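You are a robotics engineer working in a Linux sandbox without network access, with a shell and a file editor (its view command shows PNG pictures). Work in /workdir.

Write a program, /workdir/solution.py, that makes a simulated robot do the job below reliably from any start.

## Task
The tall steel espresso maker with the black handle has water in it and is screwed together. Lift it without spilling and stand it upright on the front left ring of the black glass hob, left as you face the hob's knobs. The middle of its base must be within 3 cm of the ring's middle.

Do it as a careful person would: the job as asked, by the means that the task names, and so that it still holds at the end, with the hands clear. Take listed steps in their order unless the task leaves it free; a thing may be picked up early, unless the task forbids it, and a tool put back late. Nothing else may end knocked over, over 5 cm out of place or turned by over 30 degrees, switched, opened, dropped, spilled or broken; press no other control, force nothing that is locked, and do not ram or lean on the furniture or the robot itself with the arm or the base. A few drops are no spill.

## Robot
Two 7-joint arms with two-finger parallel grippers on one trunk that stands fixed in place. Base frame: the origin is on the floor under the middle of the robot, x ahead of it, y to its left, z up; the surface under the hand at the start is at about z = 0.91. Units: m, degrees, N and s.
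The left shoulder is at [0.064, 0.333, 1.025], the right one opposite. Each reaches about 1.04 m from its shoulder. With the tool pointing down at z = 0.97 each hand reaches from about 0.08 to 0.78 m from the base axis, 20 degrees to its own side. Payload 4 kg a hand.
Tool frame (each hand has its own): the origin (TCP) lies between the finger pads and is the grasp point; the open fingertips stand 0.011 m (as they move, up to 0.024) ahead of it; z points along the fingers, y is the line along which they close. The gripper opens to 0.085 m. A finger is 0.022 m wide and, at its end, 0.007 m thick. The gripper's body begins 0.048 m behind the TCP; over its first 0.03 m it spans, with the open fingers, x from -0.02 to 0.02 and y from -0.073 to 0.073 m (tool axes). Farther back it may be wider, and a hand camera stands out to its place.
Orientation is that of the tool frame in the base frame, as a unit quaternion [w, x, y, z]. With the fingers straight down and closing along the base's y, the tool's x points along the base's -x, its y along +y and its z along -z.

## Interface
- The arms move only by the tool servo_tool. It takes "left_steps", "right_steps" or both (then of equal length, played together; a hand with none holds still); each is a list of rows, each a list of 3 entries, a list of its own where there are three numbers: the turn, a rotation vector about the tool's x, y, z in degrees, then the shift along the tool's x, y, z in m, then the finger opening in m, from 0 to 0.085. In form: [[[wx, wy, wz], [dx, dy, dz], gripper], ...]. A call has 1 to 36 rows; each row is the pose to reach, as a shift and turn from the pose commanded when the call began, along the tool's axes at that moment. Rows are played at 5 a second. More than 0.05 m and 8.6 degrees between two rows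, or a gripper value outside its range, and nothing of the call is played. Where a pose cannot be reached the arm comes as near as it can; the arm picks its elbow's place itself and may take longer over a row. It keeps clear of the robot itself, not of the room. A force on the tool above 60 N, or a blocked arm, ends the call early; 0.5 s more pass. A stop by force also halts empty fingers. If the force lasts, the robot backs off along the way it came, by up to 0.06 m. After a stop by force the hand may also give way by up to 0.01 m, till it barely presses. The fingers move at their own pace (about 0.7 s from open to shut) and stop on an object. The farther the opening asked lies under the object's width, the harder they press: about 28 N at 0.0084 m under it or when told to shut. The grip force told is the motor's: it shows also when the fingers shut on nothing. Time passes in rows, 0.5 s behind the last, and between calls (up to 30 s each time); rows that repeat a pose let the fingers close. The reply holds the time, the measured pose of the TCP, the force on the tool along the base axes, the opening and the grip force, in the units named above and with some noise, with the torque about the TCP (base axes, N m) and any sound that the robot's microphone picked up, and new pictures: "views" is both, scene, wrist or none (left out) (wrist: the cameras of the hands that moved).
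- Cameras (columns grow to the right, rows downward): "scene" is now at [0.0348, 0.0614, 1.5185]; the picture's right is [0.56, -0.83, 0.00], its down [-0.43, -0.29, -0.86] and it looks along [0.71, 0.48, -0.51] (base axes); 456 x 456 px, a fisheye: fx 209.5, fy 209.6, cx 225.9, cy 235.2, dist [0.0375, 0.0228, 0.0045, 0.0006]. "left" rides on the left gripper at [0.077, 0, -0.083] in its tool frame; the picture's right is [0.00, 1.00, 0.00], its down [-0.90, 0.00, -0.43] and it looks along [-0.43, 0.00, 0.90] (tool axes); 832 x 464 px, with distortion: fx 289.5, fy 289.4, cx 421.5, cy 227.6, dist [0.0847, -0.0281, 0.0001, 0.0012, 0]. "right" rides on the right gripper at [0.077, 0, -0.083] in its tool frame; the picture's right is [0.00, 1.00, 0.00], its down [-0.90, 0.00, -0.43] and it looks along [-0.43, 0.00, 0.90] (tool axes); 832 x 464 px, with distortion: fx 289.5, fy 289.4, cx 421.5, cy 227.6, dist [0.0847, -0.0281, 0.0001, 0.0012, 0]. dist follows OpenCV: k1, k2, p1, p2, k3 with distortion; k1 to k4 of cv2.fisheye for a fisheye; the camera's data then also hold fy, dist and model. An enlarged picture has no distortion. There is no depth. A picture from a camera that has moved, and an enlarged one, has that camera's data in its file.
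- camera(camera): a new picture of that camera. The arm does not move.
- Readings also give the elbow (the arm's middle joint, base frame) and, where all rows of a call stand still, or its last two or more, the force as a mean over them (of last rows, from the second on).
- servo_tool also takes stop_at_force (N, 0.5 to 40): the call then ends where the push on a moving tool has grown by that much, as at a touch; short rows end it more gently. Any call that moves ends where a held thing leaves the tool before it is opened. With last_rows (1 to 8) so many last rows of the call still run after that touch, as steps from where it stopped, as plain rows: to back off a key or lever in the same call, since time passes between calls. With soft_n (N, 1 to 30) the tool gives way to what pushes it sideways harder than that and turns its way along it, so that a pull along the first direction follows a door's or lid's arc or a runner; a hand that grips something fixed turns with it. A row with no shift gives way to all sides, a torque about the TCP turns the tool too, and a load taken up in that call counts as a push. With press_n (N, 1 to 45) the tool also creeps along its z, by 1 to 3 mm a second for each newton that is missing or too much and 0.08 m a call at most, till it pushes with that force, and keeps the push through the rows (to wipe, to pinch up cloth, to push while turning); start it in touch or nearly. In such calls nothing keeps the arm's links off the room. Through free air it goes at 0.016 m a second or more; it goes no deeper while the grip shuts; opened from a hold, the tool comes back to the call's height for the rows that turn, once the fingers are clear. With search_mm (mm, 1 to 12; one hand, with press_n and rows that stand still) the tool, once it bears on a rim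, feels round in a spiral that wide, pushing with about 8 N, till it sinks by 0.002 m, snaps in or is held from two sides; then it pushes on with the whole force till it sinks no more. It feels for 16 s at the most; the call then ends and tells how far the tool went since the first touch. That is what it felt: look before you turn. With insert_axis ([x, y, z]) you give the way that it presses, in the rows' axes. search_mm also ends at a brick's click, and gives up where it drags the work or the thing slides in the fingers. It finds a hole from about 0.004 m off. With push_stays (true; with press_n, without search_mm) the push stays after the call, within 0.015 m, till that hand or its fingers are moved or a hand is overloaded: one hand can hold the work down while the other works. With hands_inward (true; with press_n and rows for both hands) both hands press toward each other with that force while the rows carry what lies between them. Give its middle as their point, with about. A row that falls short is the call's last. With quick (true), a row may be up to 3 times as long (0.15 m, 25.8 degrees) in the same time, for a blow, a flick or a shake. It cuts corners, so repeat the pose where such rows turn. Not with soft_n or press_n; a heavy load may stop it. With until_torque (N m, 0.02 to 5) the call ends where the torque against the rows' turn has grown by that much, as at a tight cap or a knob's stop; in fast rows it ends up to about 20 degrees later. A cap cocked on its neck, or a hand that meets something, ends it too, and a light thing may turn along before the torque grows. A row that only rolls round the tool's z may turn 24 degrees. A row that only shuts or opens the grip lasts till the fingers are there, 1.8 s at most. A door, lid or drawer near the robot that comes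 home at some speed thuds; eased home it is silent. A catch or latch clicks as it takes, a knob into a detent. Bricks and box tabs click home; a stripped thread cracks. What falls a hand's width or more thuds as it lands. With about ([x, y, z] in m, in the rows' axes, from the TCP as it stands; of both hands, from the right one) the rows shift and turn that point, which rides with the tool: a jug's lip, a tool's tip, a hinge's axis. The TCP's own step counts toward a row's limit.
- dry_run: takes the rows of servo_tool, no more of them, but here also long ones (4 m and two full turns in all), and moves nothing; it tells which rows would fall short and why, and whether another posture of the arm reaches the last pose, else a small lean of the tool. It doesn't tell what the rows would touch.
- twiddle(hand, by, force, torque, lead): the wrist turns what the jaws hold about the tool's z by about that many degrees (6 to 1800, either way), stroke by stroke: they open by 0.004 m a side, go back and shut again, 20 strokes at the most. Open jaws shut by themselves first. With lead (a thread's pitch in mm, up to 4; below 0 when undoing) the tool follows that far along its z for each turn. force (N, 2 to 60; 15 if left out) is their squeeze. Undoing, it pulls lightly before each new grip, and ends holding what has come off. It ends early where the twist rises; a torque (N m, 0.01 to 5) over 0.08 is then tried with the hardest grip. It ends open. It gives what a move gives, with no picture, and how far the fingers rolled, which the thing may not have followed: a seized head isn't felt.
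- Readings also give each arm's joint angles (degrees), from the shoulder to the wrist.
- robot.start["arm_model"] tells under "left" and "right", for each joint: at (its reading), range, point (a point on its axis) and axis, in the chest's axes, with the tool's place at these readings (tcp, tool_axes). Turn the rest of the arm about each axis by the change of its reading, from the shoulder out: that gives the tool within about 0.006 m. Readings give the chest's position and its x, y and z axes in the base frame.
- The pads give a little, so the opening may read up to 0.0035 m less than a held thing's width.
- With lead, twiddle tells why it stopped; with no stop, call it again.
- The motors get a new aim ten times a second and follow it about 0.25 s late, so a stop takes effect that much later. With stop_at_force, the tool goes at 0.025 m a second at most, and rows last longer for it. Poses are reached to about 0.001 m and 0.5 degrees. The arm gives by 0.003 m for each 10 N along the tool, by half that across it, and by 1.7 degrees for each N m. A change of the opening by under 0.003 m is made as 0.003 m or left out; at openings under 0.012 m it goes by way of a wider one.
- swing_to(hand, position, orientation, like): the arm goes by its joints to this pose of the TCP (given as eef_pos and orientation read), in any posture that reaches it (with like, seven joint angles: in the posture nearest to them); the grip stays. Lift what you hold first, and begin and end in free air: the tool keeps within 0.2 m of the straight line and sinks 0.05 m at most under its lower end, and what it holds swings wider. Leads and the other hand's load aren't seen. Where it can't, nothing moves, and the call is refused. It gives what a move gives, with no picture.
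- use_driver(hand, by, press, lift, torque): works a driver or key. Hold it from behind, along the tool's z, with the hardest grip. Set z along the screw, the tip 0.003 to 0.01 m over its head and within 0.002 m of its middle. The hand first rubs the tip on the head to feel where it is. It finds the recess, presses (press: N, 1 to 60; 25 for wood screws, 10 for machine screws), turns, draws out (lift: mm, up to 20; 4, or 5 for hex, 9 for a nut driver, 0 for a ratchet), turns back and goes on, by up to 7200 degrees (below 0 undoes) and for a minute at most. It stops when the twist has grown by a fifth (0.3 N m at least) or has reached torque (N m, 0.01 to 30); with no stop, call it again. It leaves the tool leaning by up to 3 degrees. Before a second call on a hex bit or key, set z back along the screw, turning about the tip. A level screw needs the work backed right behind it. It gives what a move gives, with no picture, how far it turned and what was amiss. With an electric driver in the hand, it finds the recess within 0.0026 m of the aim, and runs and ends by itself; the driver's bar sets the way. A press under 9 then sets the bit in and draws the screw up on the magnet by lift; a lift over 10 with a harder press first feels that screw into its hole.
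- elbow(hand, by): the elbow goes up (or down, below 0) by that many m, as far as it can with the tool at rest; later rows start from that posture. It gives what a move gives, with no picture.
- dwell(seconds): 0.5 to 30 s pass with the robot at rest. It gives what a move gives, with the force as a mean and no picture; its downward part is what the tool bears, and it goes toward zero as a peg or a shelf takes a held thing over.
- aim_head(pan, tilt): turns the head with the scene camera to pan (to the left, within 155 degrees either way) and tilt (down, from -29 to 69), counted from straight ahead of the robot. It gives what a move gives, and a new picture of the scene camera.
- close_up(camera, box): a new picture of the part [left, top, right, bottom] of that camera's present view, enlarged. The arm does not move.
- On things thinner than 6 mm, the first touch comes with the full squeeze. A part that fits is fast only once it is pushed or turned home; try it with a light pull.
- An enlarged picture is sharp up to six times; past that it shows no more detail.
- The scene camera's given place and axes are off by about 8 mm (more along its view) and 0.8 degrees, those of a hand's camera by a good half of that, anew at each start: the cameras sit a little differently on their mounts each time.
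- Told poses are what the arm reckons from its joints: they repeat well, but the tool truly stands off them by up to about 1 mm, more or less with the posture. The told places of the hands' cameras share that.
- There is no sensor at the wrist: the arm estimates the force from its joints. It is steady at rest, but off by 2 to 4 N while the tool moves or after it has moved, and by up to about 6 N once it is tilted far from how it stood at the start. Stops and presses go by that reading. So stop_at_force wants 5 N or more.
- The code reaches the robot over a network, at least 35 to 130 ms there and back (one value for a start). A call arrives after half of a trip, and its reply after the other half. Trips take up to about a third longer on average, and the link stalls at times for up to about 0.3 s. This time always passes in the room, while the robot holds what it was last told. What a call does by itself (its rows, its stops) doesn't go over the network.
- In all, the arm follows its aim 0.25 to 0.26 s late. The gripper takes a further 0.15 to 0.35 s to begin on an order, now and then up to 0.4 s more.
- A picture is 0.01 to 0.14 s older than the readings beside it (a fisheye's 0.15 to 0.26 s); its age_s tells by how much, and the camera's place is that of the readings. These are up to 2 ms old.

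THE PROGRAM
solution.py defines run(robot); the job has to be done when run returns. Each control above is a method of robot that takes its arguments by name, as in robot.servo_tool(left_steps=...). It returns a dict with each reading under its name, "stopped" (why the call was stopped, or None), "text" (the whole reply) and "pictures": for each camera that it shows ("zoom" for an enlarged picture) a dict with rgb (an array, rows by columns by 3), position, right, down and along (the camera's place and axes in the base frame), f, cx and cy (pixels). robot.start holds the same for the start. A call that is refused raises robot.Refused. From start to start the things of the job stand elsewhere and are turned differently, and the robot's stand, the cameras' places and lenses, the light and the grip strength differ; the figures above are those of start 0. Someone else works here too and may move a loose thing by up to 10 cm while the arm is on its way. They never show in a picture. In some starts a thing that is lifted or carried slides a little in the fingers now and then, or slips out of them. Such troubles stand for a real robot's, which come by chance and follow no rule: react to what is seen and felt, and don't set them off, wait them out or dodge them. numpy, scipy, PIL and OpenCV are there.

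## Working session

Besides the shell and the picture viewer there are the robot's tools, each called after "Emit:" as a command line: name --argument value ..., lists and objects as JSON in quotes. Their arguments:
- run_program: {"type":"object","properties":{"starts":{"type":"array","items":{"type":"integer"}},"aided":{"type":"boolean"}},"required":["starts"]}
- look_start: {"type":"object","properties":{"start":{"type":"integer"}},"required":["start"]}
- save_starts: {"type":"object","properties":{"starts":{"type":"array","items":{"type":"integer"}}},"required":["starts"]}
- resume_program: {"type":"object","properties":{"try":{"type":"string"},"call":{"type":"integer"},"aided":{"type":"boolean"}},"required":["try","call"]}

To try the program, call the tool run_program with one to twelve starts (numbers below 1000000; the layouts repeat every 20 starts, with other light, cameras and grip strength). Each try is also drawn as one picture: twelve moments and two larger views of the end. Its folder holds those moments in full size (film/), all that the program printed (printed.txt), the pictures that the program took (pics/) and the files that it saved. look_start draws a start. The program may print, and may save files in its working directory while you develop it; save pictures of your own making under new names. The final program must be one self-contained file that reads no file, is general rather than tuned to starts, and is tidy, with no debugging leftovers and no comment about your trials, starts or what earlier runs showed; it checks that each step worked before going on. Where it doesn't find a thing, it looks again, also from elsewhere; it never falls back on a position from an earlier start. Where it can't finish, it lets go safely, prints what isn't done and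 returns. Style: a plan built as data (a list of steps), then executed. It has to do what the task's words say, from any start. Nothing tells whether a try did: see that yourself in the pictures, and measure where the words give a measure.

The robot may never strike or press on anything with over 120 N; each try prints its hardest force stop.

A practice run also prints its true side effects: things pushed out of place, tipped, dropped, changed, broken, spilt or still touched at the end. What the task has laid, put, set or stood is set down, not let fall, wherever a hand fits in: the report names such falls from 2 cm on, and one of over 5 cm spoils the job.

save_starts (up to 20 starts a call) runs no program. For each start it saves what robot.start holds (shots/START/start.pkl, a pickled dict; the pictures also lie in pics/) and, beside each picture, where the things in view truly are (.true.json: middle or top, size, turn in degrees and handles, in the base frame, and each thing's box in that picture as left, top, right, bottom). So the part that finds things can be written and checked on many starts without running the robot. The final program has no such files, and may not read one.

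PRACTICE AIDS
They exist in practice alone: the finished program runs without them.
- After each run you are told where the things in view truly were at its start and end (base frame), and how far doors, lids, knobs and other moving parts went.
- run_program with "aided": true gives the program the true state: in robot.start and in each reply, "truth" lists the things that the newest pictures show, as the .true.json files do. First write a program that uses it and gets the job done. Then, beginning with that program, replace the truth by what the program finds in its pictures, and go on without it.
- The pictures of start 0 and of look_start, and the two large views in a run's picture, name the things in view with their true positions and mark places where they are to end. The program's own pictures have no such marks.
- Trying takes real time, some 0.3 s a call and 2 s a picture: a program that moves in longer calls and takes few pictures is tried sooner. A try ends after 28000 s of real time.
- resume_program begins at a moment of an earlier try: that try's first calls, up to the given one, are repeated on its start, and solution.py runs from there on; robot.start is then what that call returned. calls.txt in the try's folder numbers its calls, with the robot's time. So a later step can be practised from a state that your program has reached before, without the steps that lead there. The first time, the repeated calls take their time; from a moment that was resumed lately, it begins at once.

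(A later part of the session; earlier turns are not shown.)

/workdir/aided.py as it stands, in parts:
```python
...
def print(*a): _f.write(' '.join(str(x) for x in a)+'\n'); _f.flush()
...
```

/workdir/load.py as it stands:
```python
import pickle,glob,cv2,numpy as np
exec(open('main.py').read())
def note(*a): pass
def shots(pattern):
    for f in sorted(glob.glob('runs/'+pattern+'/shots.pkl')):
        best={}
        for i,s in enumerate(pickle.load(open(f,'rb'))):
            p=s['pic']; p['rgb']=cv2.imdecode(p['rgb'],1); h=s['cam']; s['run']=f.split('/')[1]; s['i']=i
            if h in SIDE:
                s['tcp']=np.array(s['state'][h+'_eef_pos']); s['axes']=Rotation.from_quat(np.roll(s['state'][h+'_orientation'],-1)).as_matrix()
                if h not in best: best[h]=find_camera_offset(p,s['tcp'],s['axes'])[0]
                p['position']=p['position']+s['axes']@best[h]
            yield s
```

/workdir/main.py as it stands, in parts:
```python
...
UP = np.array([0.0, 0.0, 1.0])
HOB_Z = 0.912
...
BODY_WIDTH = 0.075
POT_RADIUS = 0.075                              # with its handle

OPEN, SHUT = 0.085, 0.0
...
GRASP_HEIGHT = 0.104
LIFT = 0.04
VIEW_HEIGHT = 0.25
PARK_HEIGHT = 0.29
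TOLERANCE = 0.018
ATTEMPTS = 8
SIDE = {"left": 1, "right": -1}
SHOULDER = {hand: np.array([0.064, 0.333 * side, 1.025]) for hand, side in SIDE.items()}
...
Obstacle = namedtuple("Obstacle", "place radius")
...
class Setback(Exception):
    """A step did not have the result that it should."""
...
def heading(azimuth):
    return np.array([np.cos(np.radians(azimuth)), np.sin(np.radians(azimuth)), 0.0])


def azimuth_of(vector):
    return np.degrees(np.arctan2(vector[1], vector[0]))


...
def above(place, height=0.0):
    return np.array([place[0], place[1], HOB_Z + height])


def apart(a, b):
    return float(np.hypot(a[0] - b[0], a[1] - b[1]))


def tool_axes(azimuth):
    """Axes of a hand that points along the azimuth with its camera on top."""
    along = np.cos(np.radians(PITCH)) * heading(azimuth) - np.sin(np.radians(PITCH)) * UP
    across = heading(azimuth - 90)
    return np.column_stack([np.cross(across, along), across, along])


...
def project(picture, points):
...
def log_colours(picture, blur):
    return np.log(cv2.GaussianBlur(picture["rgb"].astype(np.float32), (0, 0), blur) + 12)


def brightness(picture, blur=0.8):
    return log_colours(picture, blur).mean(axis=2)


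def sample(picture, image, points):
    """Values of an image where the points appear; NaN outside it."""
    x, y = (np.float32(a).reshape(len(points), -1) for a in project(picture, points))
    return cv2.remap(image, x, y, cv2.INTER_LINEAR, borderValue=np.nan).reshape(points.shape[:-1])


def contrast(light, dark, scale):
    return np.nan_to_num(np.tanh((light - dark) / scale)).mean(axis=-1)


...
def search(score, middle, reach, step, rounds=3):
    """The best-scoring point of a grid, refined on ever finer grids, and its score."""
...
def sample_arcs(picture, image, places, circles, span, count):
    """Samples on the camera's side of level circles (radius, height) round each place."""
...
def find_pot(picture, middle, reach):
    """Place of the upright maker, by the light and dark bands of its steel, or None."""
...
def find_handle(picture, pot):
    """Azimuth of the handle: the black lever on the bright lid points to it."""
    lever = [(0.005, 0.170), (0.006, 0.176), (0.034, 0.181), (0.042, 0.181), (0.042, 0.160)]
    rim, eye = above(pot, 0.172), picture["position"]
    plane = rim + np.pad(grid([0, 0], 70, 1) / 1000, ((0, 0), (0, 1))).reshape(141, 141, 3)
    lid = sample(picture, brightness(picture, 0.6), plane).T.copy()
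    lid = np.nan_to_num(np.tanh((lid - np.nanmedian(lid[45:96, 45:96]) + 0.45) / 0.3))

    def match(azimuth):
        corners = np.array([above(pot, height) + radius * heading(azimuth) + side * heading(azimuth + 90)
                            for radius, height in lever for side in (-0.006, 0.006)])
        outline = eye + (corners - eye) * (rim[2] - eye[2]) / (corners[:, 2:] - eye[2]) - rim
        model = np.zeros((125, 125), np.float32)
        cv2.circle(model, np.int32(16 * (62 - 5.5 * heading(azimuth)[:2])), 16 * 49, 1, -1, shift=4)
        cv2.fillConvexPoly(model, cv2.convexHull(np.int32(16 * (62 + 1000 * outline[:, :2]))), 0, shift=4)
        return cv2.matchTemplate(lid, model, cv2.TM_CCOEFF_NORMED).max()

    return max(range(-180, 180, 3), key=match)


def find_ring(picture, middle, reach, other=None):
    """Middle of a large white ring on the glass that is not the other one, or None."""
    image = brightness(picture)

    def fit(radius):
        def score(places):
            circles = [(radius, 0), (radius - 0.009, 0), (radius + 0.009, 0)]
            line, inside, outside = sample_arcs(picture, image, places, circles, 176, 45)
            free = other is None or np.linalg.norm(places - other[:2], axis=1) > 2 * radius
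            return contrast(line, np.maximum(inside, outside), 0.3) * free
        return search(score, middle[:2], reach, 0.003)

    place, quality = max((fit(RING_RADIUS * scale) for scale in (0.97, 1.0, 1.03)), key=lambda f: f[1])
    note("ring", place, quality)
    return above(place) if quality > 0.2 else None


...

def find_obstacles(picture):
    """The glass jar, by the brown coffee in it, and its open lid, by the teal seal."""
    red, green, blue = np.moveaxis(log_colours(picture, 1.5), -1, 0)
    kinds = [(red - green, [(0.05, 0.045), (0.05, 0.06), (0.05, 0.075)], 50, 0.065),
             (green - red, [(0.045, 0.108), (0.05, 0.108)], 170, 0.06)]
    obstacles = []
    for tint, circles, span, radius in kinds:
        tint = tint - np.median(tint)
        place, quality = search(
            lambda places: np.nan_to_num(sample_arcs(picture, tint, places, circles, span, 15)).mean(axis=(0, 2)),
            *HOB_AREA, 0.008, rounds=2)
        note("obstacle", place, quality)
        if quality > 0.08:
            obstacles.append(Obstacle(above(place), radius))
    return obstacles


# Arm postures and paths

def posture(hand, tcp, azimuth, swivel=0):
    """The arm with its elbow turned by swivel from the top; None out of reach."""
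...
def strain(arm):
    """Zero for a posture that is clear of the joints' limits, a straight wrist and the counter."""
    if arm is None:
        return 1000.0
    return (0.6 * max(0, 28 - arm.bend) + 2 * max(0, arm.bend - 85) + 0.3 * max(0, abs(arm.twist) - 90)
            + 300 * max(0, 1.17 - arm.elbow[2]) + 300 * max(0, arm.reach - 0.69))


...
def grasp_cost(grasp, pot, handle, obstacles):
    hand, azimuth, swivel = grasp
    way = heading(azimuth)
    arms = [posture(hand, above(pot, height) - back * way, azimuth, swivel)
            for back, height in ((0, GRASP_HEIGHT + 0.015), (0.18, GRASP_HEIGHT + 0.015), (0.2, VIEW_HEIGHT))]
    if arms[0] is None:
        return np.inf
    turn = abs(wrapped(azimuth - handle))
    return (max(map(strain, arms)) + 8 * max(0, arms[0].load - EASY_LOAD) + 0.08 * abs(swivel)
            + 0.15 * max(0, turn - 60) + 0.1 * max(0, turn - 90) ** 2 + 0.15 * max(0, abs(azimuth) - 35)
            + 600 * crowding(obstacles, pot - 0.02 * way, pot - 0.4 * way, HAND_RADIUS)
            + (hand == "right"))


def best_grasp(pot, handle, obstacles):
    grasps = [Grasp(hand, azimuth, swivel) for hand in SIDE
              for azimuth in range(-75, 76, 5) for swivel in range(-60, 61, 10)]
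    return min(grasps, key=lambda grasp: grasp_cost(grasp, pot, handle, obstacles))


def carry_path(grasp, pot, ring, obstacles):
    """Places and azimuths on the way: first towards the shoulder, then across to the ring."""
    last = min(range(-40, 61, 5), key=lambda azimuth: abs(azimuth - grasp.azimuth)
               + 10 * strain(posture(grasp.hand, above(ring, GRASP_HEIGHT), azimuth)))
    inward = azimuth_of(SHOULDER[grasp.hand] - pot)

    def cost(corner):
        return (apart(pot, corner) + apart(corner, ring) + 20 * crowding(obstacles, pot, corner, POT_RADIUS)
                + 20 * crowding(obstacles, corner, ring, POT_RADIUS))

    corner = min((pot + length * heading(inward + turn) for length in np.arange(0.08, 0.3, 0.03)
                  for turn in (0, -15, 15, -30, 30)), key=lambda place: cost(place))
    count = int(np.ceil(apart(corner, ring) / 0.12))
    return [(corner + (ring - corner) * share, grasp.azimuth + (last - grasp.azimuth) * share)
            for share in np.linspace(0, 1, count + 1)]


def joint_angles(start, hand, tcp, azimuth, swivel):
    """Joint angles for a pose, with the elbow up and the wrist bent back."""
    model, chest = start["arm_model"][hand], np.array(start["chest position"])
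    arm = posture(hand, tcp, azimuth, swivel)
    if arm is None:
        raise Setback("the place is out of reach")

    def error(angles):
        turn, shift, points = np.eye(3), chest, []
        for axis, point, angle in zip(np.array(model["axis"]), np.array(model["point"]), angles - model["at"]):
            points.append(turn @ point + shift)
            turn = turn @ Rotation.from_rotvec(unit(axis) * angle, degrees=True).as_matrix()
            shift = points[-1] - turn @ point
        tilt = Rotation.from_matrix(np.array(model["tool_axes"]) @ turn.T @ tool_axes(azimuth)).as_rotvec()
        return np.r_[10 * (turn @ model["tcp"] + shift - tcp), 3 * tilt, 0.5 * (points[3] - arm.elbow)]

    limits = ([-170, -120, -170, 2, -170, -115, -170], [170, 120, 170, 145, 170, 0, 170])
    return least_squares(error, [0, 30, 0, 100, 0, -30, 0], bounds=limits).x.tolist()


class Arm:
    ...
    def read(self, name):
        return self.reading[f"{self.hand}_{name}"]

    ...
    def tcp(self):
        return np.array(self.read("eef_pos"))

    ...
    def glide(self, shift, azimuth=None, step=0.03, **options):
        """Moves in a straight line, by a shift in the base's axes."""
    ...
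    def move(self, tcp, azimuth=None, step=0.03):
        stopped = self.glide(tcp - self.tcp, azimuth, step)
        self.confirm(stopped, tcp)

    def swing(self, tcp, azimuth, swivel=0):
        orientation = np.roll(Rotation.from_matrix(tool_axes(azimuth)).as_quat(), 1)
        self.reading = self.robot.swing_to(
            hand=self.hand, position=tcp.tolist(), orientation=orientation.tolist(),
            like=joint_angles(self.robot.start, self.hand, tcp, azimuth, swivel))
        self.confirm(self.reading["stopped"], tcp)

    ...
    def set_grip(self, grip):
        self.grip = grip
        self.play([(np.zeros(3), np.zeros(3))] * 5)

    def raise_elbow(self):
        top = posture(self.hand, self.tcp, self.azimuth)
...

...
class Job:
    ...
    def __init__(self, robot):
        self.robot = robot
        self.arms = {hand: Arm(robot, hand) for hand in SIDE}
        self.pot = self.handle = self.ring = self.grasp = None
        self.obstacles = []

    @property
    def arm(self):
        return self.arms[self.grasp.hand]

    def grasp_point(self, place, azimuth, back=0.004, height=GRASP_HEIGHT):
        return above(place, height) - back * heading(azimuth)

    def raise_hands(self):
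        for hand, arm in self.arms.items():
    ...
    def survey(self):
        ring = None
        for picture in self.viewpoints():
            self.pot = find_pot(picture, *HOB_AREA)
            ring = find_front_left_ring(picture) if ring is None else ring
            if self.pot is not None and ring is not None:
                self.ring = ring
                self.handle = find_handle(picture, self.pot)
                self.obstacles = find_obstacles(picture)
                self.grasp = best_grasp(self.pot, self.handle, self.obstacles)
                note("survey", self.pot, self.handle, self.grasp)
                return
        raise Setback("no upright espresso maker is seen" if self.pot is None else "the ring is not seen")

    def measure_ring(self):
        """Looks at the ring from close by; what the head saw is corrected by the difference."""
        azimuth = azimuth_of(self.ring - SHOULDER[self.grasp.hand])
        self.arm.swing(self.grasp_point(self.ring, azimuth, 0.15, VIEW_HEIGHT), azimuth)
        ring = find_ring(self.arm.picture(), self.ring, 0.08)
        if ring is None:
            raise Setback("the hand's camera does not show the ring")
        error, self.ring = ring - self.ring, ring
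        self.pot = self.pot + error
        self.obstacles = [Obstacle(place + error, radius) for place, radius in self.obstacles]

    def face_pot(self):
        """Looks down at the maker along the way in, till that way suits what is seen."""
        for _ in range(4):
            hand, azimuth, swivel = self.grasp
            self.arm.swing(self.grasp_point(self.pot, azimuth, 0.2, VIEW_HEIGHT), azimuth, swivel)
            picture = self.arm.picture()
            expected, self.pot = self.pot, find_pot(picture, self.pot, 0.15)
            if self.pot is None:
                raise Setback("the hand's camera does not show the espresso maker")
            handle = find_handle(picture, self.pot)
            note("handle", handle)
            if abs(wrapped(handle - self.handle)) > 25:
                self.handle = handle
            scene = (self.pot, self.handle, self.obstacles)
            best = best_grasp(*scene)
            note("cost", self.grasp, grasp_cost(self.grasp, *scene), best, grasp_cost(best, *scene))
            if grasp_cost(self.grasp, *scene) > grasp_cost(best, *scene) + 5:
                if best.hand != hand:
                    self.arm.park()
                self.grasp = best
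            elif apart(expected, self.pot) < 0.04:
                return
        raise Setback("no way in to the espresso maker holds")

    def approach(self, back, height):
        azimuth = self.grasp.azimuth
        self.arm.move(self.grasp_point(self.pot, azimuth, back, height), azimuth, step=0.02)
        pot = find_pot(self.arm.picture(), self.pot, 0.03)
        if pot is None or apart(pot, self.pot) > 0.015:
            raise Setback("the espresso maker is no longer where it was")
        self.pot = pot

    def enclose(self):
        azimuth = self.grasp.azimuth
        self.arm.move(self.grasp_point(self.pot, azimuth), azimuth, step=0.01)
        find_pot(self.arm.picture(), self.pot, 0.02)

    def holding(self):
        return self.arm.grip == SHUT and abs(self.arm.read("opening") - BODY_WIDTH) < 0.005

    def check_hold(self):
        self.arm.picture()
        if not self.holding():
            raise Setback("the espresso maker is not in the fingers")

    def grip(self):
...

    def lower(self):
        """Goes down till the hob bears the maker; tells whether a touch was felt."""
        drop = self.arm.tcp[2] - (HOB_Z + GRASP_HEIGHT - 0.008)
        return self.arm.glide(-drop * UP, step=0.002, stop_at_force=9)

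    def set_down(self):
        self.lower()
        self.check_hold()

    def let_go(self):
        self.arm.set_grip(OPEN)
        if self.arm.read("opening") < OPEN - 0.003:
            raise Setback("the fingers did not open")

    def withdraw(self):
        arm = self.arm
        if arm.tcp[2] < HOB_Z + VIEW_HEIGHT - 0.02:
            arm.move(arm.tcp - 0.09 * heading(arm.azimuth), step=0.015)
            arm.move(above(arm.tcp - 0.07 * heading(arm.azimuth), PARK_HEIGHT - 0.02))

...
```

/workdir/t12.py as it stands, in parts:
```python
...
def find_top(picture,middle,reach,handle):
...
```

```bash
cd /workdir; python3 - <<'E'
s=open('main.py').read()
def rep(a,b):
    global s
    assert s.count(a)==1,(s.count(a),a)
    s=s.replace(a,b)
def between(a,b,new):
    global s
    i=s.index(a); j=s.index(b,i); s=s[:i]+new+s[j:]
rep('''VIEW_HEIGHT = 0.25
PARK_HEIGHT = 0.29
''','''VIEW_HEIGHT = 0.28                              # the hands swing and look from here, above all on the hob
''')
s=s.replace('PARK_HEIGHT - 0.02','VIEW_HEIGHT').replace('PARK_HEIGHT','VIEW_HEIGHT')
rep('POT_RADIUS = 0.075 ','RIM_HEIGHT = 0.171\nPOT_RADIUS = 0.075 ')
rep('above(pot, 0.172), picture','above(pot, RIM_HEIGHT + 0.001), picture')
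rep('def find_ring(picture','''def find_top(picture, middle, reach, handle):
    """Where the maker's axis meets the level of its rim, by the outlines of rim and lid, or None."""
    slopes = np.gradient(brightness(picture, 2.0))
    circle = np.array([heading(angle) for angle in range(0, 360, 8)])
    outlines = np.array([0.0495 * circle - 0.006 * heading(handle), 0.0405 * circle - 0.0065 * UP])

    def score(places):
        points = places[:, None, None] + outlines
        x, y = (np.roll(a, 1, axis=-1) - np.roll(a, -1, axis=-1) for a in project(picture, points))
        down, right = (sample(picture, slope, points) / np.hypot(x, y) for slope in slopes)
        return contrast(np.abs(right * y - down * x), 2 * np.abs(right * x + down * y), 0.03).mean(axis=1)

    place, quality = search(score, middle, reach, 0.001, rounds=2)
    note("top", place - middle, quality)
    return place if quality > 0.26 else None


def find_ring(picture''')
between('def find_obstacles','# Arm postures','''def find_obstacles(picture, ring):
    """The glass jar, by the brown coffee in it, and its open lid, by the teal seal."""
    red, green, _ = np.moveaxis(log_colours(picture, 1.5), -1, 0)
    warmth = red - green - np.median(red - green)
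    kinds = [(warmth, [(0.05, 0.045), (0.05, 0.06), (0.05, 0.075)], 50, 0.065),
             (-warmth, [(0.045, 0.108), (0.05, 0.108)], 170, 0.06)]
    obstacles = []
    for tint, circles, span, radius in kinds:
        def score(places):
            return np.nan_to_num(sample_arcs(picture, tint, places, circles, span, 15)).mean(axis=(0, 2))

        place, quality = search(score, ring[:2] + [0.15, -0.2], [0.22, 0.42], 0.008, rounds=2)
        note("obstacle", place, quality)
        if quality > 0.14:
            obstacles.append(Obstacle(above(place), radius))
    return obstacles


''')
rep('''+ 300 * max(0, 1.17 - arm.elbow[2]) + 300 * max(0, arm.reach - 0.69))''','''+ 300 * max(0, 1.17 - arm.elbow[2]) + 300 * max(0, arm.reach - 0.69, 0.30 - arm.reach))


def easy_azimuth(hand, place, stations, preferred):
    """The azimuth nearest to the preferred one that suits the arm at all (distance, height) from a place."""
    return min(range(-45, 61, 5), key=lambda azimuth: abs(azimuth - preferred) + 10 * max(
        strain(posture(hand, station(place, azimuth, *s), azimuth)) for s in stations))''')
rep('def tool_axes(azimuth):','''def station(place, azimuth, back=0.004, height=GRASP_HEIGHT):
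    """The TCP of a hand that points at a place from some way back; by default, of one that holds the maker."""
    return above(place, height) - back * heading(azimuth)


def tool_axes(azimuth):''')
rep('''    def grasp_point(self, place, azimuth, back=0.004, height=GRASP_HEIGHT):
        return above(place, height) - back * heading(azimuth)

''','')
s=s.replace('self.grasp_point(','station(')
rep('posture(hand, above(pot, height) - back * way, azimuth, swivel)','posture(hand, station(pot, azimuth, back, height), azimuth, swivel)')
between('    last = min(range(-40','    inward =','''    last = easy_azimuth(grasp.hand, ring, [(0, GRASP_HEIGHT), (0.1, GRASP_HEIGHT)], grasp.azimuth)
''')
between('    corner = min((pot','def joint_angles','''    corner = min((pot + length * heading(inward + turn) for length in np.arange(0.08, 0.3, 0.03)
                  for turn in (0, -15, 15, -30, 30)), key=cost)
    path = []
    for start, end, final in ((pot, corner, grasp.azimuth), (corner, ring, last)):
        count = int(apart(start, end) / 0.1) + 1
        path += [(start + (end - start) * share, grasp.azimuth + (final - grasp.azimuth) * share)
                 for share in np.arange(1, count + 1) / count]
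    return path


''')
rep('''    def swing(self, tcp, azimuth, swivel=0):
''','''    def is_low(self):
        return self.tcp[2] < HOB_Z + VIEW_HEIGHT - 0.03

    def swing(self, tcp, azimuth, swivel=0):
        if self.is_low():
            raise Setback(f"the {self.hand} hand is too low to swing")
''')
rep('self.obstacles = find_obstacles(picture)','self.obstacles = find_obstacles(picture, ring)')
between('        azimuth = azimuth_of(self.ring - SH','        ring = find_ring(self.arm','''        hand, view = self.grasp.hand, (0.19, VIEW_HEIGHT)
        azimuth = easy_azimuth(hand, self.ring, [view], azimuth_of(self.ring - SHOULDER[hand]))
        self.arm.swing(station(self.ring, azimuth, *view), azimuth)
''')
rep('''    def face_pot(self):''','''    def note_obstacles(self, picture):
        for seen in find_obstacles(picture, self.ring):
            if all(apart(seen.place, place) > 0.06 for place in [self.pot, *(o.place for o in self.obstacles)]):
                self.obstacles.append(seen)

    def face_pot(self):''')
rep('''            handle = find_handle(picture, self.pot)
            note''','''            self.note_obstacles(picture)
            handle = find_handle(picture, self.pot)
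            note''')
between('        pot = find_pot(self.arm.picture(), self.pot, 0.03)','    def lower(self)','''        picture = self.arm.picture()
        pot = find_pot(picture, self.pot, 0.03)
        if pot is None or apart(pot, self.pot) > 0.015:
            raise Setback("the espresso maker is no longer where it was")
        self.pot = pot
        self.note_obstacles(picture)

    def enclose(self):
        azimuth = self.grasp.azimuth
        self.arm.move(station(self.pot, azimuth), azimuth, step=0.01)
        picture = self.arm.picture()
        if (find_top(picture, above(self.pot, RIM_HEIGHT), 0.008, self.handle) is None
                and find_pot(picture, self.pot, 0.12) is not None):
            raise Setback("the espresso maker is not between the fingers")

    def holding(self):
        return self.arm.grip == SHUT and abs(self.arm.read("opening") - BODY_WIDTH) < 0.005

    def check_hold(self):
        if not self.holding():
            raise Setback("the fingers do not hold the espresso maker")

    def grip(self):
        self.arm.set_grip(SHUT)
        self.slide = 0.0
        self.check_hold()

    def measure_slide(self):
        """Sees how far the maker has slid down in the fingers."""
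        arm = self.arm
        self.check_hold()
        unmoved = arm.tcp + 0.004 * heading(arm.azimuth) + (RIM_HEIGHT - GRASP_HEIGHT) * UP
        top = find_top(arm.picture(), unmoved - 0.022 * UP, [0.008, 0.008, 0.028],
                       self.handle + arm.azimuth - self.grasp.azimuth)
        if top is not None and unmoved[2] - top[2] > 0.006:
            self.slide = unmoved[2] - top[2]

    def lift(self):
        """Brings the maker's foot to LIFT above the glass, nearer to the shoulder if it is too heavy here."""
        arm = self.arm
        ordered, nearer = arm.tcp[2], np.zeros(3)
        for _ in range(10):
            self.measure_slide()
            height = HOB_Z + GRASP_HEIGHT + self.slide + LIFT
            if arm.tcp[2] > height - 0.008:
                self.pot = above(arm.tcp + 0.004 * heading(arm.azimuth))
                return
            stopped = arm.glide(nearer + (height - ordered) * UP, step=0.006)
            ordered = arm.tcp[2] if stopped else height
            nearer = 0.03 * heading(azimuth_of(SHOULDER[arm.hand] - arm.tcp)) * (arm.tcp[2] <= height - 0.008)
        arm.glide((arm.tcp[2] - ordered) * UP, step=0.006)
        raise Setback("the espresso maker does not come up")

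    def carry(self):
        for place, azimuth in carry_path(self.grasp, self.pot, self.ring, self.obstacles):
            self.arm.move(station(place, azimuth, height=GRASP_HEIGHT + self.slide + LIFT), azimuth, step=0.016)
            self.lift()
            self.arm.raise_elbow()

''')
between('    def lower(self)','    def let_go','''    def set_down(self):
        """Goes down till the hob bears the maker: till a touch is felt twice, or past the height of the grasp."""
        for _ in range(2):
            drop = self.arm.tcp[2] - (HOB_Z + GRASP_HEIGHT - 0.008)
            self.arm.glide(-drop * UP, step=0.002, stop_at_force=9)
            if self.arm.tcp[2] < HOB_Z + GRASP_HEIGHT + self.slide + 0.004:
                return

''')
rep('''        if arm.tcp[2] < HOB_Z + VIEW_HEIGHT - 0.02:
''','''        if arm.is_low():
''')
rep('''            self.lower()
''','''            self.set_down()
''')
rep('''        self.obstacles = []

    @property''','''        self.obstacles = []
        self.slide = 0.0

    @property''')
open('main.py','w').write(s)
E
cat > map.py <<'E'
from load import *
for handle in (-94,):
    print('handle',handle)
    for x in np.arange(1.02,0.61,-0.05):
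        o=[]
        for y in np.arange(0.27,-0.44,-0.1):
            p=above([x,y]); g=best_grasp(p,handle,[]); a=posture(g.hand,station(p,g.azimuth),g.azimuth,g.swivel)
            o.append('%s%4d/%3d c%3.0f L%2.0f'%(g.hand[0],g.azimuth,g.swivel,grasp_cost(g,p,handle,[]),a.load if a else -1))
        print('%.2f'%x,' | '.join(o))
for hand in SIDE:
  for r in ([0.66,0.205],[0.695,0.105],[0.745,0.205],[0.78,0.205]):
    r=above(r); v=(0.19,VIEW_HEIGHT); a=easy_azimuth(hand,r,[v],azimuth_of(r-SHOULDER[hand])); print(hand,r[:2],a,round(strain(posture(hand,station(r,a,*v),a)),1),[easy_azimuth(hand,r,[(0,GRASP_HEIGHT),(0.1,GRASP_HEIGHT)],p) for p in (-60,-35,-20,0,30)])
E
python3 map.py
```

```text
handle -94
1.02 l -10/-40 c 41 L37 | l -15/-40 c 46 L38 | l -25/-20 c 60 L40 | r   0/  0 c 89 L41 | r  -5/  0 c 56 L39 | r   0/-40 c 47 L38 | r  -5/-40 c 42 L37 | r -10/-40 c 43 L38
0.97 l -10/ 50 c 12 L34 | l -15/ 50 c 18 L34 | l -15/-50 c 30 L36 | r  -5/ 20 c 48 L38 | r   0/ 50 c 33 L35 | r   0/ 50 c 19 L34 | r  -5/ 50 c 12 L33 | r -10/ 50 c 14 L34
0.92 l -30/ 20 c  2 L33 | l -30/ 20 c  3 L33 | l -20/ 50 c  6 L33 | l -25/ 50 c 20 L35 | r -10/ 30 c 10 L33 | r -20/ 20 c  5 L33 | r -25/ 20 c  4 L33 | r -30/ 20 c  3 L33
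0.87 l -35/  0 c  0 L32 | l -35/  0 c  0 L32 | l -35/  0 c  0 L33 | l -30/ 40 c  4 L33 | r -15/  0 c  4 L33 | r -30/  0 c  2 L33 | r -35/  0 c  1 L32 | r -35/  0 c  1 L32
0.82 l -35/  0 c  0 L30 | l -35/  0 c  0 L30 | l -35/  0 c  0 L31 | l -35/  0 c  0 L33 | r -20/  0 c  3 L31 | r -30/  0 c  2 L31 | r -35/  0 c  1 L30 | r -35/  0 c  1 L30
0.77 l -35/  0 c  0 L27 | l -35/  0 c  0 L28 | l -35/  0 c  0 L29 | l -35/  0 c  0 L30 | l -35/  0 c  0 L33 | r -25/  0 c  2 L28 | r -35/  0 c  1 L28 | r -35/  0 c  1 L27
0.72 l -35/  0 c  0 L25 | l -40/  0 c  1 L26 | l -45/  0 c  2 L27 | l -45/  0 c  2 L29 | l -35/  0 c  0 L31 | l -35/-20 c  2 L33 | r -30/  0 c  2 L25 | r -35/  0 c  1 L25
0.67 l -35/  0 c  1 L23 | l -45/  0 c  2 L24 | l -50/  0 c  2 L25 | l -55/  0 c  3 L27 | l -25/  0 c  1 L29 | l -35/  0 c  0 L32 | r -30/  0 c  3 L23 | r -40/  0 c  3 L23
0.62 l -40/ 10 c  6 L20 | l -45/  0 c  7 L21 | l -55/  0 c  4 L23 | l -60/  0 c  4 L25 | l -20/  0 c  2 L28 | l -35/  0 c  0 L30 | l -35/-20 c  2 L33 | r -40/ 10 c  7 L20
left [0.66  0.205] 10 0.0 [-45, -40, -40, 15, 30]
left [0.695 0.105] -5 0.0 [-45, -35, -35, 0, 25]
left [0.745 0.205] -20 0.0 [-45, -35, -20, 0, 30]
left [0.78  0.205] -10 0.0 [-45, -35, -20, 0, 30]
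right [0.66  0.205] 40 0.0 [-5, -5, -5, 0, 30]
right [0.695 0.105] 35 0.0 [-15, -15, -15, 0, 30]
right [0.745 0.205] 40 0.0 [-5, -5, -5, 0, 30]
right [0.78  0.205] 35 0.0 [0, 0, 0, 0, 30]
```

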